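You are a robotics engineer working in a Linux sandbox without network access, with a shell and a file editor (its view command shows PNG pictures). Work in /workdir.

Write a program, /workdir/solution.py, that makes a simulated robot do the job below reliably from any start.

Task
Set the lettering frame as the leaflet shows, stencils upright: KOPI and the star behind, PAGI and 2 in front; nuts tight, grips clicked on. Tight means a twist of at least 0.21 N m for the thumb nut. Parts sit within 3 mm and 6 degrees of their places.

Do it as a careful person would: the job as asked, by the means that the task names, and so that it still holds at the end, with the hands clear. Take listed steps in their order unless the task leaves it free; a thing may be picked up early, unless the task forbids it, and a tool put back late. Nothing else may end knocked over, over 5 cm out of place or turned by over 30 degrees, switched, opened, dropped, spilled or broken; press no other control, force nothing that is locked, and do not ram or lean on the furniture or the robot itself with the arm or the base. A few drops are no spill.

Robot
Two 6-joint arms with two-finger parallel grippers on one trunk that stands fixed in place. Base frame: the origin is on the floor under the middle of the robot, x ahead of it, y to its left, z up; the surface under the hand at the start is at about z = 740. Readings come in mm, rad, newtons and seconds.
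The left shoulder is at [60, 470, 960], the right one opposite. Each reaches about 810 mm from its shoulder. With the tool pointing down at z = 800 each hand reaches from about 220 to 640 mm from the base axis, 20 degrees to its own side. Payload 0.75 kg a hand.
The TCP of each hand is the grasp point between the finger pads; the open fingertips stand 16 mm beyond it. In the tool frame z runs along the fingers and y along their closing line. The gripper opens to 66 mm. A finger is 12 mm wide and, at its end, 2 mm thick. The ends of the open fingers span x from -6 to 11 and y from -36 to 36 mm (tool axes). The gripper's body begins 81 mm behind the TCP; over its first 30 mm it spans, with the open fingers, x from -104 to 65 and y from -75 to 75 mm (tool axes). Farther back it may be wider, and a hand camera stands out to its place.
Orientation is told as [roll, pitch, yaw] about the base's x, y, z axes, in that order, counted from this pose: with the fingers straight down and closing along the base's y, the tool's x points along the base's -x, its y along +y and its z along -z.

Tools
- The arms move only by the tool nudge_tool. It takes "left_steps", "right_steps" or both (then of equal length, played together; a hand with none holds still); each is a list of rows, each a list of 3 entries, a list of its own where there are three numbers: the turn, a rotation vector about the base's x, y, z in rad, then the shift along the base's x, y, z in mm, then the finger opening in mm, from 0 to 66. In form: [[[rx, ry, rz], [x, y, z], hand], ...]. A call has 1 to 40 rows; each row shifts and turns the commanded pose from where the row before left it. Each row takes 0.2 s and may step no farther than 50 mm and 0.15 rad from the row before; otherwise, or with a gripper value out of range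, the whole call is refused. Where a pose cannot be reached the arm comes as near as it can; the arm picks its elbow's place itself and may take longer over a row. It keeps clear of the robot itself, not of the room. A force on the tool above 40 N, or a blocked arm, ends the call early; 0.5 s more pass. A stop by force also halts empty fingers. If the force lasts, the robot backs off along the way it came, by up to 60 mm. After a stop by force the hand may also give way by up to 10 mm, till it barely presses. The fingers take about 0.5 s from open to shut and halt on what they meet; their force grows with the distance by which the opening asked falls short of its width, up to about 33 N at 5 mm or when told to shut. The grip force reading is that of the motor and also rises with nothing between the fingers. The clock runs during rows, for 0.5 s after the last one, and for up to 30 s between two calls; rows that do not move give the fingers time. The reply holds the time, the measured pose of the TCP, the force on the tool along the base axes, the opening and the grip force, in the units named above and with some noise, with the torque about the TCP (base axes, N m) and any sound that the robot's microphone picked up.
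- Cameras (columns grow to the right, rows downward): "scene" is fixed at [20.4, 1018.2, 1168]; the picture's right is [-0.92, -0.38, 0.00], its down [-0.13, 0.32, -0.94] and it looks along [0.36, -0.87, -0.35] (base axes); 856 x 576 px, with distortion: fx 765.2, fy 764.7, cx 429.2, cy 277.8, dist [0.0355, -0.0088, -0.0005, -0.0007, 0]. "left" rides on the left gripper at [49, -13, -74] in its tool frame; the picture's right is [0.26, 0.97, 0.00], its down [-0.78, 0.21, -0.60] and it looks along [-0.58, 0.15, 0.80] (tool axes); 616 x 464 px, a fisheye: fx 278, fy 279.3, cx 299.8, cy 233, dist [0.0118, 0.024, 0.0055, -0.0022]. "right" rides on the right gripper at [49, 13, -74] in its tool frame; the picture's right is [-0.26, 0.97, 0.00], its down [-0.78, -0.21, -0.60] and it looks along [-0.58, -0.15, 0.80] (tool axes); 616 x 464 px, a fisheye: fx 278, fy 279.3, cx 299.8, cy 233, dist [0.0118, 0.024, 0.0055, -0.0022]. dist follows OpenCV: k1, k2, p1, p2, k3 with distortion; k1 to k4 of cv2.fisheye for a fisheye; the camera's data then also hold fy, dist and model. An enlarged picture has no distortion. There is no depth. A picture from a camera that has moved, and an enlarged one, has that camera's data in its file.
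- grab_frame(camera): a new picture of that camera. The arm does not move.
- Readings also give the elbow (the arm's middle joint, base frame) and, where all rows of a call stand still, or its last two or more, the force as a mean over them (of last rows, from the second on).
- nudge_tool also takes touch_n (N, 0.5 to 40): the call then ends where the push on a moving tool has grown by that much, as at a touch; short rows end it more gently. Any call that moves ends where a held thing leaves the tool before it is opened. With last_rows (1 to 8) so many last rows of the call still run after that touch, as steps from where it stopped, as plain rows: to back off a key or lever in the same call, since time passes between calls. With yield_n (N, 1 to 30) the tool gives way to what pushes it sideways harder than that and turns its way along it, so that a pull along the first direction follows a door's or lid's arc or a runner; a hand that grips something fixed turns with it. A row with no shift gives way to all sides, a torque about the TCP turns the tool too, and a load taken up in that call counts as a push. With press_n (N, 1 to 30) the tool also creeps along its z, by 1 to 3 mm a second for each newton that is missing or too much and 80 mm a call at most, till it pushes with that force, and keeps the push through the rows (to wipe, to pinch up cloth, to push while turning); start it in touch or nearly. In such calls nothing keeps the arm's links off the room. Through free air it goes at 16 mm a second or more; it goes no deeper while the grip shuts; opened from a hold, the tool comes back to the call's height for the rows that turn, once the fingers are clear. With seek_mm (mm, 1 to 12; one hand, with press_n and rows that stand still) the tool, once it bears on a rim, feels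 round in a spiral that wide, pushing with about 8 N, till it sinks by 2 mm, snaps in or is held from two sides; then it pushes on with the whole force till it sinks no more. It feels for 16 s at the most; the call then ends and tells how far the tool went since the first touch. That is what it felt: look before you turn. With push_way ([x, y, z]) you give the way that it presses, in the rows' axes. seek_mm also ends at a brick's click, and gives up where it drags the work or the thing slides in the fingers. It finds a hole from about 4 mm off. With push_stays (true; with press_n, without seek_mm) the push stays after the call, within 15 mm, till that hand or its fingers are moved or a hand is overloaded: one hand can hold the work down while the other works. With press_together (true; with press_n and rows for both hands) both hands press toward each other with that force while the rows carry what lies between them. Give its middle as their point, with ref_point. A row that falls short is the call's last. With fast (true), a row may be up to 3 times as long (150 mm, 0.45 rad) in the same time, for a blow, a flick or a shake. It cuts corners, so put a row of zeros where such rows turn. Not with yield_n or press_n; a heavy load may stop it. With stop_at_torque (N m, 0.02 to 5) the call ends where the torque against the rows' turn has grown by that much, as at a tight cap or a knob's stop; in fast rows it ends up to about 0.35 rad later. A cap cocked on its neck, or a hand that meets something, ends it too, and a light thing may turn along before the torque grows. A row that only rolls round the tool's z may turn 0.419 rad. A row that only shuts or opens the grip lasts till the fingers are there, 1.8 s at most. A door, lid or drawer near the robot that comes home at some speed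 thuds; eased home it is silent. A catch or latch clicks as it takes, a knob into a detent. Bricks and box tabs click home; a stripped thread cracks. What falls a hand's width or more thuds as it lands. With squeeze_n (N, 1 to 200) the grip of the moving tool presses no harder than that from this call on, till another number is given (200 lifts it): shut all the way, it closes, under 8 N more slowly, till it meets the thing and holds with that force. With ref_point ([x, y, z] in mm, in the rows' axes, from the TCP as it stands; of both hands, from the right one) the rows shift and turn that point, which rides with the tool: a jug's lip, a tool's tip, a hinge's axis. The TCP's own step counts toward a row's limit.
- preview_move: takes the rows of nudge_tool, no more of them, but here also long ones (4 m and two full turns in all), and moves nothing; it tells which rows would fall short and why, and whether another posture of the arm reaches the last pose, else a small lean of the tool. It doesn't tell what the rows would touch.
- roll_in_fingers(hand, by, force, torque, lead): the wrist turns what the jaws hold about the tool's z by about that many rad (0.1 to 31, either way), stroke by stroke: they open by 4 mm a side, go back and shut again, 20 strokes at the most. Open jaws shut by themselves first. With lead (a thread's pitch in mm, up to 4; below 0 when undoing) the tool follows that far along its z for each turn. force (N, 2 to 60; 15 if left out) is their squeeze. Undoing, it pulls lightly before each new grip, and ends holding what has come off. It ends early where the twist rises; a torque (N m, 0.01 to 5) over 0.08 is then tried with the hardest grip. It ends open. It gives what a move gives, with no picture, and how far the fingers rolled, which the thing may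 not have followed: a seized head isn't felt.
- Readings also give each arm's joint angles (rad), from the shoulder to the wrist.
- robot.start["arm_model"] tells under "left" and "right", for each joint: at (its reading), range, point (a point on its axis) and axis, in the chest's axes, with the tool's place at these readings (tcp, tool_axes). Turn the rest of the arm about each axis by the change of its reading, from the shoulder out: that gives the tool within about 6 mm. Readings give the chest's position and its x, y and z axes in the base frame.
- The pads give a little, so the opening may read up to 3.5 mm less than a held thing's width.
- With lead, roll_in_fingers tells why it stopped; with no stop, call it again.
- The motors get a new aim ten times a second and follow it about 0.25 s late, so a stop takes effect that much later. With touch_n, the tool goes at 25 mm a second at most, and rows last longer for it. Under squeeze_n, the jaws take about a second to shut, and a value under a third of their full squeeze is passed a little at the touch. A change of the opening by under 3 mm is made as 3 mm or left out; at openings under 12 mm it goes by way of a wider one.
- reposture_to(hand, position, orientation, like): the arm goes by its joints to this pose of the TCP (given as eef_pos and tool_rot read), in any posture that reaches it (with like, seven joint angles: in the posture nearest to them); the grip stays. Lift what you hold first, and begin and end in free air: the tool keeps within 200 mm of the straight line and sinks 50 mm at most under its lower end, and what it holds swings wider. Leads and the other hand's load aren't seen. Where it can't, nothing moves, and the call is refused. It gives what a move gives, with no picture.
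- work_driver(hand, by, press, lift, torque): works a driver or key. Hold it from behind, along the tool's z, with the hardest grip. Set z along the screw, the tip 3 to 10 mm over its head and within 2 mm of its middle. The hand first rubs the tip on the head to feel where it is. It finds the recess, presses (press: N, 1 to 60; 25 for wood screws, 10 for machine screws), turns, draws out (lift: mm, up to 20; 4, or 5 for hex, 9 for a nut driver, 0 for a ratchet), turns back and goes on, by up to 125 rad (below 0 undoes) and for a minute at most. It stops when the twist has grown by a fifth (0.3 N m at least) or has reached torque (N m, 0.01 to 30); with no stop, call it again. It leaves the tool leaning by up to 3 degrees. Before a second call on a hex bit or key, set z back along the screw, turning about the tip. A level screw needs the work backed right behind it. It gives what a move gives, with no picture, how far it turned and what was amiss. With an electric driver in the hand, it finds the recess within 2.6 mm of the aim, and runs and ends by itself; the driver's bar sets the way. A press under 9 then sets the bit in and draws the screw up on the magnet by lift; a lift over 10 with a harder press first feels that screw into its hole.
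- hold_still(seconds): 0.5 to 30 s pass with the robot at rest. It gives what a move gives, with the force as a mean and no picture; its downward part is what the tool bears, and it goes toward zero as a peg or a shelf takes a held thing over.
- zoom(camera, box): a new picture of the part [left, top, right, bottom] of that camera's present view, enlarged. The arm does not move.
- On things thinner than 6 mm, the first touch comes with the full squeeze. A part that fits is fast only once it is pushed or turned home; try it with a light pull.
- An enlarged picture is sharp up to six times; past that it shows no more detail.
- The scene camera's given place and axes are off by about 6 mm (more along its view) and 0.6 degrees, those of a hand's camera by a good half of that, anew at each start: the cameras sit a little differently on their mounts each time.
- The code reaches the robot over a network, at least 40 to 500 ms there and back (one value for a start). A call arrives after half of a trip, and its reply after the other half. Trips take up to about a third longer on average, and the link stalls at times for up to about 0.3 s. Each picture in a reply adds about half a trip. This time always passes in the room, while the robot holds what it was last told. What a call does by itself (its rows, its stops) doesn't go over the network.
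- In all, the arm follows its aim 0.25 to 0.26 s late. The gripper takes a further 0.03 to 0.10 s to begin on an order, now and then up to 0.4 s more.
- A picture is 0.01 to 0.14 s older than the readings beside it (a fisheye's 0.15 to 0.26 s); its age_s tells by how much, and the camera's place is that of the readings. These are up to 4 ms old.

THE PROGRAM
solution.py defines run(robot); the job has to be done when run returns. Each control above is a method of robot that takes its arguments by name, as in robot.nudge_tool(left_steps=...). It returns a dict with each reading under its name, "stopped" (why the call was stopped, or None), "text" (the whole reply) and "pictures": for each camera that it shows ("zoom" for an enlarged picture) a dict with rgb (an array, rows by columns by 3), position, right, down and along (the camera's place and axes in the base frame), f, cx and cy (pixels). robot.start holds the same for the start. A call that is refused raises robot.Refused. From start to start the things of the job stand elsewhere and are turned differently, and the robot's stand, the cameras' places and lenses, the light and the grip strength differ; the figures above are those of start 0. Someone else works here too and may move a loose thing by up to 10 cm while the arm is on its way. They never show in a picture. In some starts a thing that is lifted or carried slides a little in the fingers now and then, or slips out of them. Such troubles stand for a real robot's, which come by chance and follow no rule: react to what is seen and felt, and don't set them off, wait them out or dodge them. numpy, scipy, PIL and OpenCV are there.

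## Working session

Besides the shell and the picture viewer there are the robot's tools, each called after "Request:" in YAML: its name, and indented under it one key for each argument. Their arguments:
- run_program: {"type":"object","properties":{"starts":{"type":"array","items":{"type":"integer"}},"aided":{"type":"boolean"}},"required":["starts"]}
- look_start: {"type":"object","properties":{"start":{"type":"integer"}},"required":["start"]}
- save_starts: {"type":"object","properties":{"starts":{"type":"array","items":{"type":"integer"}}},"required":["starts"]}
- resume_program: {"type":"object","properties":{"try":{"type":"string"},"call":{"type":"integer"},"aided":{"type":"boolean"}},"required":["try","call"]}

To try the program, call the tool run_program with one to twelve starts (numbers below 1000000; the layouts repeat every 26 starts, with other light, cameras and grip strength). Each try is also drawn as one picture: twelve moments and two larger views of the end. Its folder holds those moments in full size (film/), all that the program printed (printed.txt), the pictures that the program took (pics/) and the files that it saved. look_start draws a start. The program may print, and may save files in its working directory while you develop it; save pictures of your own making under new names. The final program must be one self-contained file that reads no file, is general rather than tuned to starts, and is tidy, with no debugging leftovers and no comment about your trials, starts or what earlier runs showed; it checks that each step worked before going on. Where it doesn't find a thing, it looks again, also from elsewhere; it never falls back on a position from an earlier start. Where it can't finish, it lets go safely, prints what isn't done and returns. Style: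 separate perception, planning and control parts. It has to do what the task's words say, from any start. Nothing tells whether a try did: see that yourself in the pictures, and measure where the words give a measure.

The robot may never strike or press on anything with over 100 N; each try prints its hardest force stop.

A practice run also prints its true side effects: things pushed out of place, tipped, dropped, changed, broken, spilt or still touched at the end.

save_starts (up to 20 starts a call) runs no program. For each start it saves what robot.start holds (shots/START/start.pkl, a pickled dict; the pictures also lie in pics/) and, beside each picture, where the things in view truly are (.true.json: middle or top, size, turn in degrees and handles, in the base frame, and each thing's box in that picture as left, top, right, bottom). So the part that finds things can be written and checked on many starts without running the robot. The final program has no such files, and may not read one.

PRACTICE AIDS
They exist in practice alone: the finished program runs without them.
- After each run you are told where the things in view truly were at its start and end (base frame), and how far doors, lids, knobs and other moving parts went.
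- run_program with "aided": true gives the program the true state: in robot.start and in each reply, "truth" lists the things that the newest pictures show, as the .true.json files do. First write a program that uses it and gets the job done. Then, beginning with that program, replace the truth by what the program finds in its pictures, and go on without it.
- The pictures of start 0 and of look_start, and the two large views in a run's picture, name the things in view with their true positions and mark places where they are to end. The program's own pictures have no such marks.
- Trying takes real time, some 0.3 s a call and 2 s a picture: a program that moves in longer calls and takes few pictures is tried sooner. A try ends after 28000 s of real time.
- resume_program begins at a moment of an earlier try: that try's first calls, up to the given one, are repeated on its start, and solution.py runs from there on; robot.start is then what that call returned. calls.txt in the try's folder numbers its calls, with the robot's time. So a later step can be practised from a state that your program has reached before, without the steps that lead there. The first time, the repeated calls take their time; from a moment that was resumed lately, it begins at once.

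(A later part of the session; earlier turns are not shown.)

```bash
cd /workdir && cat src/j_job.py src/z_dev.py dev/tail.py dev/lib.py
```

```text
# =====================================================================================
# The job
# =====================================================================================

TRIES = 7
MISHAPS = (Trouble, ArithmeticError, LookupError, ValueError, cv2.error)


class Job(Fitter):
    """The leaflet's steps. Each looks whether it has worked, and can be begun again after a trouble."""

    def __init__(self, robot):
        super().__init__(robot)
        self.studs = [Stud(x * STUD_X, y * STUD_Y) for x, y in ((1, -1), (-1, 1), (1, 1), (-1, -1))]

    def steps(self):
        return [("finding the frame and the parts", self.get_ready),
                ("bringing the frame within reach", self.pull_frame),
                ("the back row", functools.partial(self.set_row, ROW_X)),
                ("the front row", functools.partial(self.set_row, -ROW_X)),
                ("the clamp plate", self.clamp_stencils),
                ("the nuts", self.set_nuts),
                ("tightening the nuts", self.tighten_nuts),
                ("the grips", self.set_grips),
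                ("putting the frame back", self.return_frame)]

    def attempt(self, step, *arguments):
        """Tries a step till it has worked, and looks again after each trouble."""
        self.shunned = []
        for number in range(TRIES):
            try:
                if number:
                    self.recover()
                    self.inspect(pose((-40, 0, FRAME_TOP)), 210)
                if number == 3:
                    self.survey()
                return step(*arguments)
            except MISHAPS as mishap:
                say('TROUBLE',step.__name__,mishap if isinstance(mishap,Trouble) else 'BUG '+traceback.format_exc()[-900:],'t',self.link.readings['time']) #DEV
                if number >= (3 if isinstance(mishap, OutOfReach) else TRIES - 1):
                    raise
                print(f"Looking again: {mishap}.")

    def work_through(self, step):
        """Does one of the steps; where no hand reaches, the frame is brought nearer."""
        for _ in range(2):
            with contextlib.suppress(OutOfReach):
                return step()
            self.recover()
            self.pull_frame(25)
        return step()

    def is_filled(self, place):
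        return any(np.array_equal(place, taken) for taken in self.scene.fitted.values())

    def leave(self):
        """Lets go of everything, sees that the frame is back, and takes the hands away."""
        for step in (self.recover, self.return_frame):
            with contextlib.suppress(*MISHAPS):
                step()
        for arm in self.arms.values():
            if arm.load:
                self.release(arm)
            for _ in range(2):
                with contextlib.suppress(Trouble):
                    self.park(arm)

    def get_ready(self):
        self.find_frame()
        for shift in SURVEY_SHIFTS:
            if any(map(self.missing, STOCK)):
                self.attempt(self.survey, shift)
        self.scene.kept_free += [Body(SLATS, part.T) for part in self.scene.parts if part.shape is PLATE]

    # ----- The frame

    def clear_away(self, zone):
        """Moves one nut or grip out of a zone; False if none is left in it."""
        heights = height_map([zone])
        names = {part.name for part in self.scene.loose} | set(self.missing(NUT) + self.missing(KNOB))
        parts = [part for name in ("nut", "grip") if name in names for part in self.find(name)
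                 if heights[map_cells(apply(part.T, PART_SKINS[part.shape]))].max() > TABLE_Z]
        if not parts:
            return False
        part = max(parts, key=lambda part: part.at[1])
        with self.scene.without(part):
            planner = Planner(part, Room(self.scene, zone, Body(STENCILS_PLACE, zone.T)), self.reaches)
        goals = planner.stores(zone.T)
        if not goals:
            raise Trouble("there is no room on the board")
        self.lay(self.bring([part], goals))
        return True

    def slide_frame(self, goal, slack=12):
        """Takes the frame by its front rail and slides it to within so much of this pose."""
        for _ in range(3):
            frame = self.scene.frame.T
            if norm(gap(frame, goal)[:3]) < slack and norm(gap(frame, goal)[3:]) < slack / 2 * DEG:
                return
            tools = rail_tools(frame, PLATE_Z + 2.5 if self.scene.clamped else LEDGE + 3.5)
            arm, _ = self.reach_for(tools, 41, goal @ inverse(frame))
            arm.fingers(0)
            if not 21 < arm.opening < 34:
                raise Trouble("the fingers did not close on the rail")
            grip = inverse(self.scene.frame.T) @ arm.tool
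            arm.drag(goal @ grip)
            self.put_frame(arm.tool @ inverse(grip))
            arm.fingers(39)
            self.move(arm, [moved(arm.tool, 35 * Z)], speed=20)
            self.inspect(pose((-40, 0, FRAME_TOP)), 190)
            say('  frame',gap(self.scene.frame.T,goal)*[1,1,1,57,57,57]) #DEV
        raise Trouble("the frame does not follow the hand")

    def pull_frame(self, more=0):
        """Brings the frame within easy reach, and at least so much nearer than it has been."""
        self.pull = max(needed_pull(self.origin, self.reaches), min(self.pull + more, LONGEST_PULL))
        if self.pull:
            for _ in range(10):
                if not self.attempt(self.clear_away, swept_zone(self.origin, self.pull)):
                    break
            self.attempt(self.slide_frame, self.workplace)

    def return_frame(self):
        """Slides the frame back to where it stood, or nearly, if it is far from there."""
        away = gap(self.scene.frame.T, self.origin)[:3]
        if self.sight.calibrated and norm(away) > 35:
            self.attempt(self.slide_frame, moved(self.origin, 12 * unit(away)), 24)

    # ----- Stencils and plate

    def seen_miss(self, part, place):
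        """Looks at a part that has been put at a place on the frame; returns how far from there it is."""
        self.calibration.loosen_frame()
        places = [place] + [inverse(self.scene.frame.T) @ part.T] * (norm(self.miss(part, place)[:3]) > 2)
        for closer_look in (False, True):
            views = self.inspect(place, 130 + part.shape.radius / 2) if closer_look else [self.picture(self.busy)]
            if views and views[0].placed and self.refit(part, views, False, list(map(self.on_frame, places))):
                self.check_sign(part, views[0])
                miss = self.miss(part, place)
                say('  seated',part.name,round(part.merit,2),miss[:3],miss[3:]/DEG,'slide',self.calibration.state[SLIDE]*[1,1,57.3],'view',len(VLOG)-1) #DEV
                return miss
        self.lose(part)
        raise Trouble("the part is not where it was put")

    def is_in(self, stencil, pocket, slack=1.0):
        miss = self.miss(stencil, pocket) / slack
        return norm(miss[:2]) < 2.5 and miss[2] < 1.6 and norm(miss[3:]) < 2.5 * DEG

    def set_stencil(self, sign, pocket):
        """Puts a stencil into a pocket, unless one is there; one that rides on the pocket's rim is picked up again."""
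        parts = self.find(sign)
        stencil = next((part for part in parts if self.is_in(part, pocket, 2)), None)
        if stencil:
            self.seen_miss(stencil, pocket)
        if not stencil or not self.is_in(stencil, pocket):
            hop = self.bring(parts, [(moved(self.on_frame(pocket), Z * rise), cost)
                                     for rise, cost in ((2, 0), (5, 0.5), (8, 1.3))])
            stencil, place = hop.part, pose((*pocket[:2, 3], hop.rest[2, 3] - BOARD_Z))
            self.place(self.arms[hop.side], lambda: self.on_frame(place), 1.5)
            stencil.T = self.on_frame(pocket)
            self.seen_miss(stencil, pocket)
        if not self.is_in(stencil, pocket):
            raise Trouble("the stencil has not sunk into its pocket")
        self.scene.fitted[stencil] = pocket

    def review_stencils(self):
        """Looks over both rows; a stencil that does not seem to be in its pocket any more counts as loose again."""
        views = [view for y in (PITCH, -PITCH) for x in ROWS for view in self.inspect(pose((x, y, FRAME_TOP)), 170)]
        for stencil, pocket in list(self.scene.fitted.items()):
            near = nearest_views(views, stencil.at, self.scene, 2)
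            say('  review',stencil.name,[len(Outline(v,stencil,self.scene.bodies)) for v in near]) #DEV
            if self.is_shown(stencil, near) and not (self.refit(stencil, near, False) and self.is_in(stencil, pocket, 2)):
                del self.scene.fitted[stencil]
            say('     ',round(stencil.merit,2),self.miss(stencil,pocket)*[1,1,1,57,57,57],stencil in self.scene.fitted) #DEV

    def set_row(self, x):
        """Fills a row from the pocket that is hardest to reach on; one that can't be filled yet waits for the others."""
        todo = [(sign, pose((x, (2 - k) * PITCH, LEDGE + 8))) for k, sign in enumerate(ROWS[x])]
        todo = [(sign, pocket) for sign, pocket in todo if not self.is_filled(pocket)]
        todo.sort(key=lambda item: -min(norm(self.on_frame(item[1])[:3, 3] - arm.chain.shoulder) for arm in self.arms.values()))
        failures = 0
        while todo:
            try:
                self.attempt(self.set_stencil, *todo[0])
                todo, failures = todo[1:], 0
            except Trouble:
                todo, failures = todo[1:] + todo[:1], failures + 1
                if failures >= len(todo):
                    raise
                self.recover()

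    def lower_plate(self, arm, seat):
        """Brings the plate in the hand over the studs, and down onto the stencils.

        The camera tells least well how the plate sits along its length, so the tries are spread out that way.
        """
        def tool(height, along=0.0):
            return self.on_frame(moved(seat, (0, along, height))) @ arm.grip

        above, taken = STUD_TOP + 5 - PLATE_Z, seat @ arm.grip
        self.travel(arm, tool(above + 14), headroom=10)
        self.check_grip(arm)
        for along in (0, 2, -2, 4, -4, 0, 6, -6):
            self.steady(arm, tool(above + 6, along), 1.5, 2.5, 0.5 * DEG)
            self.check_grip(arm)
            along += np.clip(gap(taken, seat @ arm.grip)[1] / 2, -2, 2)
            self.steady(arm, tool(above + 4, along), 0.8, 2.0, 0.4 * DEG)
            say('  hover',round(along,1),gap(arm.tool,tool(above+4))*[1,1,1,57,57,57]) #DEV
            self.move(arm, [tool(above - 9, along)], speed=3, free=False)
            say('  down1',gap(arm.tool,tool(0))*[1,1,1,57,57,57],arm.force) #DEV
            if gap(arm.tool, tool(above))[2] < -4:
                arm.follow([tool(-4, along)], speed=4, free=False)
                say('  down2',gap(arm.tool,tool(0))*[1,1,1,57,57,57],arm.force) #DEV
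                return
            self.move(arm, [tool(above + 12, along)], speed=8)
            self.calibration.loosen_frame()
        raise Trouble("the plate does not go over the studs")

    def set_plate(self):
        def is_on():
            miss = self.miss(plate, seat)
            return norm(miss[:2]) < 4 and miss[2] < 3 and tilt_of(plate.T) < 2 * DEG and abs(wrap(miss[5], np.pi)) < 2 * DEG

        plate, seat = self.find("plate")[0], pose((0, 0, PLATE_Z))
        if not is_on():
            hop = self.bring([plate], [(self.on_frame(seat), 0)])
            arm = self.arms[hop.side]
            arm.lag.forget(3, 0.005)
            self.lower_plate(arm, seat if hop.rest[0, 0] > 0 else seat @ flat_pose(0, 0, 0, np.pi))
            self.release(arm, 50)
            arm.lag.forget(3, 0.005)
        miss = self.seen_miss(plate, seat)
        if not is_on():
            raise Trouble("the plate has not sunk onto the stencils")
        self.scene.fitted[plate] = moved(seat, np.r_[miss[:2], 0, 0, 0, miss[5]])

    def clamp_stencils(self):
        """Puts the plate on, once it is certain that all stencils are still in their pockets."""
        self.attempt(self.review_stencils)
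        for x in ROWS:
            self.set_row(x)
        self.attempt(self.set_plate)

    # ----- Nuts and grips

    def set_nut(self, stud):
        """Puts a nut on a stud, unless one is there, and runs it down to the plate."""
        if stud.nut and not self.check_nut(stud) and not stud.engaged:
            self.lose(stud.nut)
            stud.clear()
        if not stud.nut:
            hop = self.bring(self.find("nut"), [(self.on_frame(stud.place(NUT_START + 5)), 0)], (0, -FLAT))
            stud.yaw = yaw_of(inverse(self.scene.frame.T) @ hop.rest)
            self.start_nut(self.arms[hop.side], stud)
        if not any(self.run_down(stud, NUT_Z + 0.2) for _ in range(3)):
            if not stud.engaged:
                del self.scene.fitted[stud.nut]
                stud.clear()
            raise Trouble("the nut does not run down")

    def set_nuts(self):
        for stud in self.studs:
            self.attempt(self.set_nut, stud)

    def tighten_nuts(self):
        """Goes round crosswise till the nuts stay as they are, since each that bites may ease the others."""
        for number in range(6):
            angles = [self.attempt(self.tighten, stud) for stud in self.studs]
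            if all(stud.tight for stud in self.studs) and number and max(angles[1:]) < 20 * DEG:
                return
        if not all(stud.tight for stud in self.studs):
            raise Trouble("a nut does not get tight")

    def set_grip(self, seat, snaps):
        """Puts a grip on its pin, unless one is there, and presses till more than so many snaps have been heard."""
        def is_on(part):
            miss = self.miss(part, seat)
            return norm(miss[:2]) < 7 and miss[2] < 9 and tilt_of(part.T) < 12 * DEG

        knobs = self.find("grip")
        knob = next(filter(is_on, knobs), None)
        if not knob:
            hop = self.bring(knobs, [(self.on_frame(seat), 0)])
            knob = hop.part
            self.put_on_pin(self.arms[hop.side], pose(seat[:3, 3], (inverse(self.scene.frame.T) @ hop.rest)[:3, :3]))
        for force in (28, 33, None):
            if self.link.snaps > snaps:
                break
            miss = self.seen_miss(knob, seat)
            if not is_on(knob) or not force and miss[2] > 1.2:
                raise Trouble("the grip does not click on")
            if force:
                self.push_home(knob, force)
        self.scene.fitted[knob], knob.T = seat, self.on_frame(seat)

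    def set_grips(self):
        for seat in (pose((0, y, KNOB_Z)) for y in (PIN_Y, -PIN_Y)):
            if not self.is_filled(seat):
                self.attempt(self.set_grip, seat, self.link.snaps)


def run(robot):
    job = Job(robot)
    steps = job.steps()
    try:
        while steps:
            job.work_through(steps[0][1])
            del steps[0]
        print(f"The lettering frame is set; each nut took at least {min(stud.twist for stud in job.studs):.2f} N m.")
    except MISHAPS as mishap:
        print(f"Stopped: {mishap}. Not done: {', '.join(name for name, _ in steps)}.")
    finally:
        job.leave()
def say(*a): #DEV
    with np.printoptions(precision=1,suppress=True,linewidth=200): SAID.append(' '.join(str(x) for x in a)) #DEV
def angs(T): return (tool_angles(T)/DEG).round().astype(int) #DEV
SAID=[];VLOG=[] #DEV
def logview(j,v): #DEV
    d={k:getattr(v,k,None) for k in ('T','told','side','opening','grip','placed','share','count','step','reading','chi')};d.update(load=v.load and v.load.name,frame=j.scene.frame.T.copy(),bench=j.scene.bench.T.copy(),carried=[b.T for b in v.carried],t=j.link.readings['time'],parts=[(b.name,b.T.copy()) for b in j.scene.parts],clamped=j.scene.frame.shape is not FRAME);VLOG.append(d) #DEV
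    if not v.placed and v.count>25 or v.chi>25: say('  [%d]'%(len(VLOG)-1),v.side,'ok' if v.placed else 'NOT PLACED',round(v.share,2),v.count,round(v.chi),v.step[:3],v.step[3:6]/DEG) #DEV
import pickle,traceback,sys,io,os,builtins
def print(*a,**k):
    if not str(a[0] if a else '').startswith('Looking again'): builtins.print(*a,**k)
def _named():
    G=globals();D={k:v for k,v in G.items() if isinstance(v,Shape) or isinstance(v,type) and v.__module__==Job.__module__}
    return D
def checkpoint(j,name):
    D={id(v):k for k,v in _named().items()}
    j.calibration.loosen_frame(1e-3,1e-5)
    for b in j.scene.bodies+[a.load for a in j.arms.values() if a.load]: b.__dict__.pop('outlines',None)
    class P(pickle.Pickler):
        def persistent_id(s,o):
            if o is j.link: return 'link'
            return D.get(id(o))
    P(open(name+'.ckpt','wb')).dump(j);say('CHECKPOINT',name,'t',j.link.readings['time'])
def restore(robot,path):
    D=_named();D['link']=Link(robot)
    class U(pickle.Unpickler):
        def persistent_load(s,k): return D[k]
    j=U(open(path,'rb')).load()
    if not hasattr(j,'pull'):
        j.pull=0;j.origin=j.scene.bench.T
        for s in j.studs: s.unseen=0
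    for s in j.studs:
        if 'twist' not in s.__dict__: s.twist=.3*s.__dict__.pop('tight')
    return j
def dump():
    pickle.dump(dict(A=ALOG,V=VLOG),open('log.pkl','wb'));open('said.txt','w').write('\n'.join(SAID)+'\n')
import collections;LOGF=collections.deque(maxlen=0)
RESUME=None;FROM=0;UNTIL=9
def main(j):
    for k,(name,step) in list(enumerate(j.steps()))[FROM:UNTIL]:
        j.work_through(step);say('DONE',name);checkpoint(j,'s%d'%(k+1));dump()
def run(robot):
    j=restore(robot,RESUME) if RESUME else Job(robot)
    try: main(j);print('OK',end=' ')
    except Exception as e:
        say(traceback.format_exc()[-1500:]);print('FAILED',repr(e)[:150],[s[5:] for s in SAID if s.startswith('DONE')][-1:])
    try: j.leave()
    except Exception as e: say(traceback.format_exc()[-1500:]);print('LEAVE FAILED')
    print('troubles',sum(s.startswith('TROUBLE') for s in SAID),'bugs',sum('BUG' in s for s in SAID),'MB',__import__('resource').getrusage(0).ru_maxrss//1024);dump()
def st(j,arm,tag,ref):
    g=gap(arm.tool@inverse(arm.grip),ref);say(tag,g[:3],(g[3:]/DEG).round(),'lag',gap(arm.aim,arm.reading)[:3],'F',arm.force,'M',arm.moment.round(2)*100,arm.opening)
def zoomat(j,arm,p,r,name):
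    v=j.picture(arm);c=v.project(p);b=[int(c[0]-r),int(c[1]-r),int(c[0]+r),int(c[1]+r)]
    z=j.link.robot.zoom(camera=arm.side,box=b)['pictures']['zoom'];pickle.dump((z,v.T,v.told,j.scene.frame.T),open(name+'.pkl','wb'))
def brief(r): return [l for l in r['text'].split('\n') if not l.startswith(('left_','right_','chest'))]
import sys,glob,json,pickle,time
from PIL import Image
for f in sorted(glob.glob('/workdir/src/*.py')):
    exec(compile(open(f).read(),f,'exec'))
np.set_printoptions(precision=2,suppress=True,linewidth=170)
def load(path):
    d=json.load(open(path.replace('.png','.json')))
    d['rgb']=np.array(Image.open(path).convert('RGB'))
    return d
def save(im,f='/workdir/dev/a.png'): Image.fromarray(im).save(f)
def hcat(L):
    h=max(a.shape[0] for a in L);return np.hstack([np.pad(a,((0,h-a.shape[0]),(0,0),(0,0))) for a in L])
def vcat(L):
    w=max(a.shape[1] for a in L);return np.vstack([np.pad(a,((0,0),(0,w-a.shape[1]),(0,0))) for a in L])
def tile(L,n): return vcat([hcat(L[i:i+n]) for i in range(0,len(L),n)])
def draw(view,outlines,k=2,crop=None,text=None,gam=1):
    im=cv2.resize(view.rgb,None,fx=k,fy=k,interpolation=cv2.INTER_CUBIC)
    if gam!=1: im=(255*(im/255.)**gam).astype(np.uint8)
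    for o in outlines:
        if o.view is not view or not len(o): continue
        for p,f,m in zip(o.pixels(),o.found,o.misses()):
            q=(p+.5)*k-.5
            cv2.circle(im,(int(q[0]*16),int(q[1]*16)),16,(0,255,0) if f and abs(m)<1.3 else (255,0,255) if f else (255,255,0),-1,cv2.LINE_AA,4)
    if crop: im=np.ascontiguousarray(im[int(max(0,crop[1])*k):int(crop[3]*k),int(max(0,crop[0])*k):int(crop[2]*k)])
    if text: cv2.putText(im,text,(3,14),0,.5,(255,255,0))
    return im
def mount(h):
    s=1 if h=='right' else -1
    R=np.array([[-.26*s,.97,0],[-.78,-.21*s,-.6],[-.58,-.15*s,.8]]).T
    u,_,v=np.linalg.svd(R);return pose((49,13*s,-74),u@v)
DOWN0=np.diag([-1.,1,-1])
def toolpose(r,h): return pose(r[h+'_eef_pos'],Rotation.from_euler('xyz',r[h+'_tool_rot']).as_matrix()@DOWN0)
OFF={0:(0,0),1:(0,0),2:(-50,0),3:(0,50),4:(100,-100),5:(100,-50),6:(0,0),7:(50,-50),8:(0,-50),9:(0,-100),10:(0,50),11:(0,-100),12:(50,-50),13:(50,50),14:(50,-50),15:(0,0),16:(0,50),17:(0,-100),18:(0,0),19:(0,-100),20:(0,50),21:(0,0),22:(0,0),23:(0,0),24:(50,-50),25:(50,50)}
def truth0(s):
    T={}
    for c in ['scene','left','right']:
        for t in json.load(open(f'/workdir/shots/{s%26}/pics/000_{c}.true.json'))['things']:
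            T[(t['name'],tuple(t['centre']))]=t
    return list(T.values())
def scene0(s,F=(501,160)):
    ox,oy=OFF[s%26]
    T=flat_pose(F[0]+ox,F[1]+oy,752)
    B=[Body(FRAME,T,'frame'),Body(BENCH,T.copy(),'bench'),Body(PLATE,flat_pose(471+ox,485+oy,765,np.pi/2),'plate')]
    B+=[Body(STENCIL,flat_pose(*t['centre'],np.radians(t['yaw']+90)),t['name']) for t in truth0(s) if 'stencil' in t['name']]
    return B
def rig0(st):
    ch={h:Kinematics(st['arm_model'][h],np.array(st['chest position'])) for h in HANDS}
    M={h:inverse(toolpose(st,h))@View(st['pictures'][h]).told for h in HANDS}
    cal=Calibration(ch,M);sc=Scene();return cal,sc,Sight(cal,sc)
def replay(run):
    L=pickle.load(open(f'runs/{run}/log.pkl','rb'));st=L[0]['start'];cal,sc,si=rig0(st)
    v=si.view(st['pictures']['left'],'left',66);si.fit_mount(v);assert si.find_frame(v)
    si.fit_mount(si.view(st['pictures']['right'],'right',66));V=[]
    for e in L[1:]:
        if 'pic' not in e: continue
        v=si.view(e['pic'],e['h'],e['opening']);si.fit_mount(v);ok=si.find_frame(v) if e['first'] else si.localise(v)
        v.ok=ok;v.rel=inverse(sc.frame.T)@v.T;V.append(v)
    for v in V: si.localise(v,learn=False)
    return cal,sc,si,V
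import glob as _g
R9=sorted(p.split('/')[-1] for p in _g.glob('/workdir/runs/009_*'))
def fullscene(run):
    cal,sc,si,V=replay(run)
    for n,T in pickle.load(open(f'dev/parts_{run}.pkl','rb')): sc.parts.append(Body({'stencil':STENCIL,'nut':NUT,'grip':KNOB}[n],T,n))
    return cal,sc,si,V
def angs(T): return (tool_angles(T)/DEG).round().astype(int)
def shape_of(n): return {'nut':NUT,'grip':KNOB,'plate':PLATE}.get(n,STENCIL)
def runviews(run):
    run=sorted(_g.glob(f'/workdir/runs/{run}*'))[-1];L=pickle.load(open(run+'/log.pkl','rb'))
    P=[p for p in sorted(_g.glob(run+'/pics/*.png'),key=lambda p:int(p.split('/')[-1].split('_')[0])) if not p.split('/')[-1].startswith('000') and 'zoom' not in p and 'scene' not in p]
    return L,P
def getview(L,P,i):
    d=L['V'][i];v=View(load(P[i]));v.T=d['T'];v.d=d;v.side=d['side']
    sh=[b.shape for b in hand_bodies(np.eye(4),0)]+([shape_of(d['load'])] if d['load'] else [])
    v.carried=[Body(s,T) for s,T in zip(sh,d['carried'])] if 'carried' in d else hand_bodies(inverse(mount(d['side'])),d['opening'])
    sc=Scene();sc.put_frame(d['frame'] if d.get('frame') is not None else flat_pose(501,160,752));sc.parts=[Body(shape_of(n),T,n) for n,T in d['parts']]
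    if d.get('bench') is not None: sc.bench.T=d['bench']
    return v,sc
def show(run,idx,k=1,n=3,f='dev/a.png',over=True,crop=None):
    L,P=runviews(run);ims=[]
    for i in idx:
        v,sc=getview(L,P,i);O=[Outline(v,b,sc.bodies) for b in sc.bodies] if over else []
        if v.d['load'] and over:
            h=v.hand[-1];v.carried=v.carried[:-1];O.append(Outline(v,h,sc.bodies,behind=METAL))
        for o in O: o.search(3)
        ims.append(draw(v,O,k,crop,f"{i%len(L['V'])} {v.side} t={v.d['t']:.0f} {v.d['placed']} {v.d['share']:.2f} {v.d['count']}",.8))
    save(tile(ims,n),f)
exec(open('/workdir/dev/tail.py').read().split('def dump')[0])
class FakeRobot:
    def __init__(s,st): s.start=st
def offline(path,s=0): return restore(FakeRobot(pickle.load(open(f'/workdir/shots/{s}/start.pkl','rb'))),path)
```

```bash
cd /workdir && cat src/d_calibration.py src/d_sight.py
```

```text
# =====================================================================================
# Perception: where the hands truly are
# =====================================================================================

HANDS = ("left", "right")
ARM_SPREAD = np.repeat([2 * DEG, 2 * DEG, 0.7 * DEG, 0.7 * DEG, 6, 0.3 * DEG, 5, 0.6 * DEG], 3)
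STANCE, SLIDE, STATES = slice(48, 51), slice(51, 54), 54
VIEW_NOISE = np.linalg.inv(spread(0.3, 0.1 * DEG))
FRAME_NOISE = np.linalg.inv(spread(0.03, 0.01 * DEG))


def carried_over(lever):
    """Turns a step of one point of a rigid body into the step of the point at this lever."""
    return np.block([[np.eye(3), -np.cross(np.eye(3), lever)], [np.zeros((3, 3)), np.eye(3)]])


def both(rotation):
    """A rotation that acts on a step's shift and on its turn."""
    return np.kron(np.eye(2), rotation)


class Calibration:
    """Estimates the errors in the motors' readings from what the cameras see.

    The bench stays where it was first seen. Each arm has joint offsets (6), joint sag (6), a step of
    its foot (6) and a step of its camera on the mount (6). Then come the robot's stance against the
    bench and the frame's slide on the board (x, y and yaw each).
    """

    def __init__(self, chains, mounts):
        self.chains, self.told_mounts, self.bench = chains, mounts, np.eye(4)
        self.slots = {hand: slice(24 * i, 24 * i + 24) for i, hand in enumerate(HANDS)}
        self.state = np.zeros(STATES)
        self.covariance = np.diag(np.r_[ARM_SPREAD, ARM_SPREAD, 40, 40, 10 * DEG, 0.1, 0.1, 0.03 * DEG] ** 2)
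        self.prior, self.sightings = (self.state, self.covariance), []

    def level_step(self, slot):
        x, y, yaw = self.state[slot]
        return moved(swung(np.eye(4), self.bench[:3, 3], Z * yaw), (x, y, 0))

    @property
    def stance(self):
        return self.level_step(STANCE)

    @property
    def frame(self):
        return self.level_step(SLIDE) @ self.bench

    def foot(self, hand):
        x = self.state[self.slots[hand]]
        return self.stance @ moved(swung(np.eye(4), self.chains[hand].shoulder, x[15:18]), x[12:15])

    def mount(self, hand):
        return moved(self.told_mounts[hand], self.state[self.slots[hand]][18:])

    def joint_errors(self, hand, jacobian):
        x = self.state[self.slots[hand]]
        return x[:6] - x[6:12] * jacobian[2] / 500

    def tool(self, hand, reading):
        """The true pose of a tool whose pose reads like this."""
        chain = self.chains[hand]
        q = chain.solve(reading)
        nominal, jacobian = chain.forward(q)
        return self.foot(hand) @ chain.forward(q + self.joint_errors(hand, jacobian))[0] @ inverse(nominal) @ reading

    def reading(self, hand, tool):
        """How the pose reads when the tool truly is here."""
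        to_arm = inverse(self.foot(hand))
        reading = to_arm @ tool
        for _ in range(3):
            reading = moved(reading, gap(to_arm @ tool, to_arm @ self.tool(hand, reading)))
        return reading

    def expect_view(self, hand, reading):
        """The poses of a camera and of the frame, how they move with the state, and their noise."""
        chain, tool = self.chains[hand], self.tool(hand, reading)
        camera = tool @ self.mount(hand)
        q, foot, stance = chain.solve(reading), self.foot(hand), self.stance
        jacobian = chain.forward(q)[1]
        joints = (carried_over(camera[:3, 3] - tool[:3, 3]) @ both(foot[:3, :3])
                  @ chain.forward(q + self.joint_errors(hand, jacobian))[1])
        slopes = np.zeros((12, STATES))
        slopes[:6, self.slots[hand]] = np.c_[
            joints, -joints * jacobian[2] / 500,
            carried_over(camera[:3, 3] - apply(foot, chain.shoulder)) @ both(stance[:3, :3]), both(tool[:3, :3])]
        slopes[:6, STANCE] = carried_over(camera[:3, 3] - apply(stance, self.bench[:3, 3]))[:, [0, 1, 5]]
        slopes[6:, SLIDE] = np.eye(6)[:, [0, 1, 5]]
        return [camera, self.frame], slopes, block_diag(VIEW_NOISE, FRAME_NOISE)

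    def expect_mount(self, hand):
        """The same for a camera's pose on its hand."""
        return [self.mount(hand)], np.eye(STATES)[self.slots[hand]][18:], VIEW_NOISE

    def doubt(self, slopes, noise):
        return slopes @ self.covariance @ slopes.T + noise

    def learn(self, expect, poses, information, remaining):
        """Takes in the poses that a picture gave, fitted with this information and left with this covariance."""
        expected, _, noise = expect()
        firmness = np.linalg.inv(remaining) - information
        pull = information @ np.concatenate([gap(a, b) for a, b in zip(poses, expected)])
        softening = np.linalg.inv(np.eye(len(pull)) + firmness @ noise)
        self.sightings.append((expect, poses, softening @ firmness, softening @ pull))
        for _ in range(2):
            H = np.linalg.inv(self.prior[1])
            g = H @ (self.prior[0] - self.state)
            for expect, poses, firmness, pull in self.sightings:
                expected, slopes, _ = expect()
                H += slopes.T @ firmness @ slopes
                g += slopes.T @ (pull + firmness @ np.concatenate([gap(a, b) for a, b in zip(poses, expected)]))
            self.covariance = np.linalg.inv(H)
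            self.state = self.state + self.covariance @ g

    def put_frame(self, T, shift, angle):
        """The frame has been slid to about this pose, and may have taken the board along a little."""
        self.state, self.covariance = self.state.copy(), self.covariance.copy()
        self.covariance[STANCE, STANCE] += np.diag([2, 2, 0.3 * DEG]) ** 2
        self.state[SLIDE] = *(T - self.bench)[:2, 3], wrap(yaw_of(T) - yaw_of(self.bench))
        self.loosen_frame(shift, angle)

    def loosen_frame(self, shift=1.5, angle=0.4 * DEG):
        """The frame was touched and may have slid by about this much."""
        self.covariance = (self.covariance + self.covariance.T) / 2
        self.covariance[SLIDE, SLIDE] += np.diag([shift, shift, angle]) ** 2
        self.prior, self.sightings = (self.state, self.covariance), []


# =====================================================================================
# Perception: the hands' cameras
# =====================================================================================

class Scene:
    """What is known of the things on the bench."""

    def __init__(self):
        self.frame, self.bench = Body(FRAME, np.eye(4), "frame"), Body(BENCH, np.eye(4), "bench")
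        self.parts, self.kept_free = [], []
        self.fitted = {}      # the parts that are on the frame, with their poses in its axes

    def put_frame(self, T):
        self.frame.T = T
        for part, place in self.fitted.items():
            part.T = T @ place

    @property
    def loose(self):
        return [part for part in self.parts if part not in self.fitted]

    @property
    def clamped(self):
        return any(part.shape is PLATE for part in self.fitted)

    @property
    def fixtures(self):
        return [self.frame, self.bench]

    @property
    def bodies(self):
        return self.fixtures + self.parts

    @contextlib.contextmanager
    def without(self, *parts):
        before, self.parts = self.parts, [part for part in self.parts if part not in parts]
        try:
            yield
        finally:
            self.parts = before + [part for part in self.parts if part not in before]


class Sight:
    """Turns the hands' pictures into views whose poses are known against the bench."""

    def __init__(self, calibration, scene):
        self.calibration, self.scene, self.calibrated = calibration, scene, set()

    def view(self, picture, hand, opening, load=None, grip=None):
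        view = View(picture)
        view.side, view.opening, view.load, view.grip, view.placed = hand, opening, load, grip, False
        view.reading = view.told @ inverse(self.calibration.told_mounts[hand])
        self.predict(view)
        return view

    def predict(self, view):
        """Puts the view and the frame where the calibration expects them; returns the covariance of that."""
        (view.T, frame), slopes, noise = self.calibration.expect_view(view.side, view.reading)
        self.scene.put_frame(frame)
        view.mount = self.calibration.mount(view.side)
        tool = inverse(view.mount)
        view.carried = hand_bodies(tool, view.opening)
        if view.load:
            view.carried.append(Body(view.load.shape, tool @ inverse(view.grip)))
        return self.calibration.doubt(slopes, noise)

    @staticmethod
    def enlarged(picture, view):
        """The view of an enlarged picture that was taken from the same place as this view."""
        close = View(picture)
        step = inverse(view.told) @ close.told
        close.T, close.mount = view.T @ step, view.mount @ step
        close.carried = [Body(body.shape, inverse(step) @ body.T) for body in view.carried]
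        return close

    def find_frame(self, view):
        """Localises a view of a hand that is not yet calibrated; True if the frame was found."""
        for x, y, yaw in flat_guesses([view], FRAME, BOARD_Z + FRAME_TOP, (250, 800), (-400, 600),
                                      np.arange(-30, 31, 5) * DEG, 3):
            seen = flat_pose(x, y, BOARD_Z, yaw)
            if not self.calibrated:
                self.calibration.bench = self.scene.bench.T = seen
            if self.localise(view, self.calibration.frame @ inverse(seen)):
                self.calibrated.add(view.side)
                return True
        return False

    def follow_frame(self, view):
        """Looks for a frame that has slid far from where it was; True if the view shows it."""
        before = self.calibration.frame
        shape, level = (PLATE, PLATE_Z + 5) if self.scene.clamped else (FRAME, FRAME_TOP)
        xs, ys = before[:2, 3, None] + (-330, 330)
        for x, y, yaw in flat_guesses([view], shape, BOARD_Z + level, xs, ys, np.arange(-45, 46, 5) * DEG, 3):
            self.calibration.put_frame(flat_pose(x, y, BOARD_Z, yaw), 5, 2 * DEG)
            if self.localise(view):
                return True
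        self.calibration.put_frame(before, 5, 2 * DEG)
        self.predict(view)
        return False

    def localise(self, view, hint=np.eye(4), learn=True):
        """Fits a view to the frame and the bench and lets the calibration learn from it; True if it fits."""
        scene = self.scene
        doubt = self.predict(view)
        expected = [view.T, scene.frame.T]
        vague = np.sqrt((np.diag(doubt)[3:6] + (np.diag(doubt)[:3] + np.diag(doubt)[6:9]) / 250 ** 2).max())
        best, landmarks = None, scene.fixtures + [part for part in scene.fitted if part.shape is PLATE]
        for wide in (False, True) if vague < 0.5 * DEG else (True,):
            view.T = hint @ expected[0]
            scene.put_frame(expected[1])
            information = np.linalg.inv(doubt * (4 if wide and vague < 0.5 * DEG else 1))
            if wide:
                angle = np.clip(2.5 * vague, 2 * DEG, 8 * DEG)
                aim_view(view, landmarks, scene.bodies, angle, np.linspace(-angle, angle, 5) / 2)
            outlines, remaining = fit([(view, body) for body in landmarks], [view, scene.frame], expected, information,
                                      scene.bodies, (8, 5, 5, 4, 2.5) if wide else (4, 2.5), list(scene.fitted))
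            share, count = agreement(outlines)
            step = np.r_[gap(view.T, expected[0]), gap(scene.frame.T, expected[1])]
            least_share, least_count = (0.65, 150 if vague > 2 * DEG else 40 if share > 0.82 else 60) if wide else (0.55, 30)
            good = share > least_share and count > least_count and step @ information @ step < 60
            if not best and not wide or good and (not best or count > 1.15 * best[0]): view.share, view.step, view.count, view.chi, view.outlines, view.wide = share, step, count, step @ information @ step, outlines, wide #DEV
            if not hasattr(view,'share'): view.share, view.step, view.count, view.chi, view.outlines, view.wide = share, step, count, step @ information @ step, outlines, wide #DEV
            if good and (not best or count > 1.15 * best[0]):
                best = count, [view.T, scene.frame.T], information, remaining
            if share > 0.8 or count < 60 * share:
                break
        view.placed = best is not None
        view.contrary = not view.placed and share < 0.35 and sum(map(len, outlines)) > 100
        if best and learn:
            self.calibration.learn(functools.partial(self.calibration.expect_view, view.side, view.reading), *best[1:])
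        self.predict(view)
        if best:
            view.T = best[1][0]
        return view.placed

    def fit_mount(self, view):
        """Learns the camera's place on the hand from the outline of the empty fingers."""
        expect = functools.partial(self.calibration.expect_mount, view.side)
        probe, hand = copy.copy(view), hand_bodies(np.eye(4), view.opening)
        (probe.T,), slopes, noise = expect()
        probe.carried, doubt = [], self.calibration.doubt(slopes, noise)
        reaches = (22, 14, 8, 4, 2.5) if np.trace(doubt[:3, :3]) > 4 else (5, 3, 2.5)
        information = np.linalg.inv(doubt)
        outlines, remaining = fit([(probe, tip) for tip in hand[:2]], [probe], [probe.T], information, hand, reaches,
                                  behind=METAL)
        view.mshare=[agreement([outline])[0] for outline in outlines] #DEV
        if min(agreement([outline])[0] for outline in outlines) > 0.76:
            self.calibration.learn(expect, [probe.T], information, remaining)

    def fit_grip(self, view, part, grip):
        """The tool's pose in the axes of the part that it holds, as the view shows it, and the fit's merit.

        A part that does not fit as it was taken may have swivelled between the pads.
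        """
        probe, tool = copy.copy(view), view.T @ inverse(view.mount)
        probe.carried = view.carried[:-1]
        axes = both(tool[:3, :3])
        information = axes @ spread((2.5, 1, 2.5), np.array([1.5, 5, 1.5]) * DEG) @ axes.T
        reaches = (12, 8, 4, 2.5) if view.fisheye else (24, 12, 6, 3)
        fits = []
        for swivel in np.array([0, 12, -12, 24, -24, 36, -36]) * DEG:
            held = Body(part.shape, tool @ swung(inverse(grip), PAD, Y * swivel))
            merit = refit(held, [probe], self.scene, information, reaches, METAL, 2 if swivel else 4)
            fits.append((merit - 0.1 * bool(swivel), inverse(held.T) @ tool))
            if not swivel or fits[-1][0]>=max(f[0] for f in fits): view.held=held #DEV
            if fits[0][0] > 0.5 or part.shape is PLATE:
                break
        if len(fits)>1: say('  swivels',np.array([f[0] for f in fits])*100) #DEV
        merit, seen = max(fits, key=lambda result: result[0])
        return (seen if merit > 0.42 else grip), merit

    @staticmethod
    def fit_post(view, rims, foot):
        """How far a stud or pin with these rims truly stands from this foot, or None if the view does not show it."""
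        ways = np.array([heading(angle) for angle in np.arange(0, 360, 10) * DEG])
        points = np.vstack([foot + radius * ways + height * Z for radius, height in rims])
        shown = view.visible(points, [])
        points, across = points[shown], 0.2 * np.tile(ways, (len(rims), 1))[shown]
        shifts = level_grid((-7, 7), (-7, 7), 0, 0.2).reshape(-1, 1, 3)
        outer, inner = (view.sample(view.blurred(1.0), view.project(points + shifts + side * across)) for side in (1, -1))
        steps = np.linalg.norm(outer - inner, axis=-1)
        scores = (steps / (steps + 0.1)).mean(1)
        say('  post',round(scores.max(),2),shifts[scores.argmax(),0]) #DEV
        return shifts[scores.argmax(), 0] if scores.max() > 0.45 else None
```

```bash
cd /workdir && sed -n 1,175p runs/044_start34/said.txt | cut -c1-190 | sed -n 75,175p
```

```text
  [37] right ok 0.77 163 44 [ 0.2 -0.3 -2.2] [-0.4 -0.3 -0.1]
  sign I [3.6 3.6] I [ 3.6  3.6 93. ]
  seated I 0.74 [ 2.4 -0.6  4.8] [-8.3 -6.5 -0.6] slide [-37.8   5.6   2.6] view 37
TROUBLE set_stencil the stencil has not sunk into its pocket t 238.9
pick I [518.7  74.9 770.8] left 52.0 [ 88 -23  -7] skew 0 cost 4.6 last True t 247.2
  [39] left ok 0.98 183 37 [-0.4  0.1 -2.8] [-0.   0.1 -0.2]
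  seen 0.86 [ 1.4 -3.2  0. ] view 39
  sign I [3.5 3.5] I [ 3.5  3.5 98.8]
  miss [ 1.  -1.2  1.1] opening 51.0 grip force 33.3
  [40] left NOT PLACED 0.81 141 61 [ 1.2 -1.  -0.8] [-0.5 -0.4  0.1]
  grip 0.82 [-0.7  0.3 -2.5] [-0.5 -1.1  0.2] view 40 False 0.81 141 [ 1.2 -1.  -0.8]
  place [517.7  73.7 768. ] [ 87 -16  -1] hover miss [-0.6 -0.5  1.2] end miss [-0.9 -0.3  4.3] [-3.6  3.2  8.1]
  place [517.7  73.7 768. ] [ 87 -16   0] hover miss [-0.6 -0.5  1.2] end miss [-0.6 -0.4  4.3] [-8.8  8.2  7.5]
  place [517.7  73.7 768. ] [ 87 -16   0] hover miss [-0.6 -0.5  1.2] end miss [ 0.  -0.5  4.2] [-16.7  13.9   9.9]
  place [517.7  73.7 768. ] [ 87 -16   0] hover miss [-0.6 -0.5  1.2] end miss [ 0.3 -0.5  4.3] [-5.6  3.4  6.9]
  place [517.7  73.7 768. ] [ 87 -17   0] hover miss [-0.6 -0.5  1.2] end miss [ 0.5 -0.2  3.8] [-1.6  2.1 11.5]
  [41] left NOT PLACED 1.0 217 79 [ 0.1  0.1 -3.4] [-0.2 -0.3  0.1]
  sign I [2. 2.] I [ 2.   2.  85.5]
  seated I 0.88 [-0.7  0.3  0.5] [ 0.3  0.2 -0.9] slide [-36.6   4.7   1.9] view 42
pick P [ 346.6 -129.8  759.4] right 52.0 [172  -1   0] skew 0 cost 7.2 last False t 273.4
  [43] right NOT PLACED 0.74 32 1 [-0.3 -0.1 -0. ] [-0.  0.  0.]
  seen 0.82 [ 3.3  1.1 -1.9] view 43
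  sign P [ 13.3 135.2] P [13.3 66.1 80.2]
  miss [ 0.2 -1.  -1.6] opening 51.0 grip force 33.6
  grip 0.81 [ 0.3 -0.  -0.9] [0.1 0.  0.5] view 44 True 0.94 48 [-0.1 -0.3 -0.1]
  place [347.  -8. 760.] [-22   0   0] hover miss [-0.2  0.8 -0.1] end miss [-0.8 -0.2 -0.7] [-2.8 -5.5  2.3]
  [45] right NOT PLACED 0.5 55 13 [-0.9  0.2 -0.5] [-0.1  0.2 -0. ]
  lies 0.79 [-1.   0.2  2.2]
pick P [346.   -7.8 762.2] left 52.0 [158  -8   0] skew 0 cost 3.4 last True t 302.0
  seen 0.84 [-1.  -0.7 -2.6] view 46
  sign P [ 10.  147.5] P [10.  67.7 81.2]
  miss [ 0.5 -0.2  0.2] opening 50.8 grip force 33.6
  grip 0.78 [-0.9  0.1 -0.4] [ 0.3 -0.3 -0.2] view 47 True 0.88 150 [ 0.4 -0.4  0.4]
  place [519.2 119.2 768. ] [87 -8  0] hover miss [0.1 0.2 0.9] end miss [-0.5  0.9  0.8] [ 0.1 -0.2  1.9]
  [48] left NOT PLACED 0.31 62 9 [-0.1 -0.1 -0.4] [-0.1  0.   0. ]
  sign P [  3.4 133.9] P [ 3.4 57.5 70.6]
  seated P 0.82 [-1.4  2.   1.1] [0.2 0.3 0.5] slide [-36.7   3.8   1.9] view 49
pick O [ 328.8 -264.   760. ] right 40.0 [-5  0  0] skew 0 cost 7.4 last False t 334.3
  [50] right NOT PLACED 0.86 30 4 [-0.2 -3.4  0.2] [-0.  0.  0.]
  seen 0.51 [ 2.9  3.  -0.1] view 50
  sign O [28.6 28.6] O [28.6 28.6 34.9]
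  miss [-0.8 -0.1 -1.3] opening 38.8 grip force 32.6
  [51] right NOT PLACED 0.55 80 3 [ 0.2 -0.2 -0.2] [-0.   0.  -0.1]
  grip 0.74 [-0.8  0.1  2.1] [-1.3  0.6 -0. ] view 51 False 0.55 80 [ 0.2 -0.2 -0.2]
  place [349.  24. 760.] [68  0 -1] hover miss [-0.2 -0.3 -3. ] end miss [ 0.2 -0.6 -0.6] [0.7 0.8 1.6]
  lies 0.82 [-0.5 -1.4 -0.1]
pick O [348.5  22.6 759.9] left 52.0 [158   0   0] skew 0 cost 3.3 last True t 353.7
  seen 0.84 [-0.2  0.4 -0.3] view 53
  sign O [6. 6.] O [ 6.   6.  25.1]
  miss [-0.9  0.4  0.6] opening 50.8 grip force 33.1
  grip 0.75 [-0.9  0.1 -0.6] [ 0.4  0.  -0.2] view 54 True 0.92 145 [-0.  -0.1 -0. ]
  place [521.9 162.2 768. ] [87 -1  0] hover miss [ 0.3  0.1 -0.8] end miss [ 0.8 -0.3  4.2] [-12.8   8.8   8.9]
  place [521.9 162.2 768. ] [87  0  0] hover miss [ 0.3  0.1 -0.8] end miss [ 0.7 -0.3  4.2] [-1.7  1.9  9.1]
  place [521.9 162.2 768. ] [87 -1  0] hover miss [ 0.3  0.1 -0.8] end miss [ 0.7 -0.1  3.9] [ 3.5 -2.3 11.8]
  place [521.9 162.2 768. ] [87 -1  0] hover miss [ 0.3  0.1 -0.8] end miss [0.8 0.  3.8] [ 2.7 -0.6 11.1]
  place [521.9 162.2 768. ] [87 -1  0] hover miss [ 0.3  0.1 -0.8] end miss [0.8 0.1 3.7] [ 3.6 -1.7  9.5]
  [55] left NOT PLACED 0.38 64 14 [ 0.2 -0.1 -0.3] [-0.  -0.1  0. ]
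  sign O [8.1 8.1] O [ 8.1  8.1 21.6]
  seated O 0.83 [-1.2 -0.5  1.2] [-0.1  0.3  0.3] slide [-36.2   5.1   2.2] view 56
pick K [ 502.5 -204.7  759.7] right 52.0 [-95   0   0] skew 0 cost 7.5 last False t 389.9
  seen 0.81 [-0.   0.8 -2.2] view 57
  sign K [ 6.4 72.4] K [ 6.4 45.5 48.9]
  miss [-0.1  0.9  0.6] opening 50.8 grip force 33.4
  [58] right NOT PLACED 0.6 36 17 [ 0.2 -0.7  0.5] [-0.1 -0.2 -0.2]
  grip 0.79 [-1.4  0.  -1.7] [-0.3 -0.2 -0.3] view 58 False 0.6 36 [ 0.2 -0.7  0.5]
  place [347.  -8. 760.] [-23   0   0] hover miss [ 0.9 -0.3 -0. ] end miss [ 1.  -0.2  0.6] [0.1 1.  1.4]
  [59] right NOT PLACED 0.63 64 9 [-0.3  0.5 -0.4] [0.  0.1 0. ]
  lies 0.82 [ 0.5 -1.1  1.6]
pick K [347.5  -9.1 761.6] left 52.0 [157  -8   0] skew 0 cost 3.4 last True t 412.9
  seen 0.88 [-0.6  0.5 -1.5] view 60
  sign K [ 8.1 89.3] K [ 8.1 61.6 67. ]
  miss [ 1.4 -0.3  1.2] opening 50.8 grip force 32.4
  grip 0.74 [-0.4  0.   0.2] [ 0.5  0.2 -0. ] view 61 True 0.92 123 [-0.1 -0.2 -0.8]
  place [524.  207.7 768. ] [87 -8  0] hover miss [ 0.8 -0.2 -0.6] end miss [ 1.3 -0.3  3.7] [-4.2  2.7  9.4]
  place [524.  207.7 768. ] [87 -8  0] hover miss [ 0.8 -0.2 -0.6] end miss [ 1.2 -0.2  3.6] [ 3.5 -0.5 10.3]
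  place [524.  207.7 768. ] [87 -8  0] hover miss [ 0.8 -0.2 -0.6] end miss [ 1.2 -0.1  3.6] [ 3.3 -1.4 10.2]
  place [524.  207.7 768. ] [87 -8  0] hover miss [ 0.8 -0.2 -0.6] end miss [1.1 0.1 3.5] [ 7.3 -2.7  5.5]
  place [524.  207.7 768. ] [87 -8  0] hover miss [ 0.8 -0.2 -0.6] end miss [0.9 0.3 3.3] [ 8.3 -2.7  2.4]
  [62] left NOT PLACED 0.37 58 11 [ 0.2  0.  -0.3] [ 0.1 -0.1  0. ]
  sign K [ 8.6 73.6] K [ 8.6 51.5 53.5]
  seated K 0.82 [-1.3  0.1  0.8] [0.  0.2 0. ] slide [-36.    5.    2.2] view 63
DONE the back row
CHECKPOINT s3 t 448.5
pick 2 [ 334.  -191.5  759.6] right 52.0 [-95  -8   1] skew 0 cost 4.0 last True t 448.5
  seen 0.59 [ 4.   2.8 -1.3] view 64
  sign 2 [ 44.2 154.7] 2 [ 44.2 101.8 110. ]
  miss [-0.3 -0.5 -1.2] opening 50.8 grip force 32.7
  grip 0.69 [-1.5 -0.   0.3] [-0.5  1.2 -0.3] view 65 False 0.24 21 [-0.6 -0.1  0.2]
  place [437.7  34.1 768. ] [-93  -6  -1] hover miss [ 1.1 -0.4  1.6] end miss [ 0.1 -0.3  0.1] [-2.  -2.5  1.7]
  sign 2 [ 10.9 121. ] 2 [10.9 79.  92.2]
  seated 2 0.77 [ 0.  -1.1  0.8] [-0.2 -2.7  0.9] slide [-36.3   5.7   2.2] view 66
TROUBLE set_stencil the stencil has not sunk into its pocket t 471.7
  sign 2 [ 4.1 16.9] 2 [4.1 6.1 6.2]
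  seated 2 0.74 [-0.4 -0.8  0.6] [0.5 0.4 0.9] slide [-36.2   6.    1.9] view 68
pick I [ 530.8 -153.2  760. ] right 52.0 [-94 -22   0] skew 0 cost 4.3 last True t 479.4
  seen 0.81 [ 0.7  0.4 -1.9] view 69
  sign I [3.9 3.9] I [ 3.9  3.9 85.7]
  miss [0.5 1.2 0.5] opening 51.0 grip force 32.3
  [70] right NOT PLACED 0.62 57 5 [-0.4 -0.1  0.3] [-0.1  0.1 -0.1]
  grip 0.86 [ 0.1 -0.2  0. ] [-0.   0.8 -0.9] view 70 False 0.62 57 [-0.4 -0.1  0.3]
  place [439.5  79.7 768. ] [-94 -22   0] hover miss [-0.7  0.2  1.3] end miss [0.5 1.7 1.9] [-1.7 -1.9  1.5]
```

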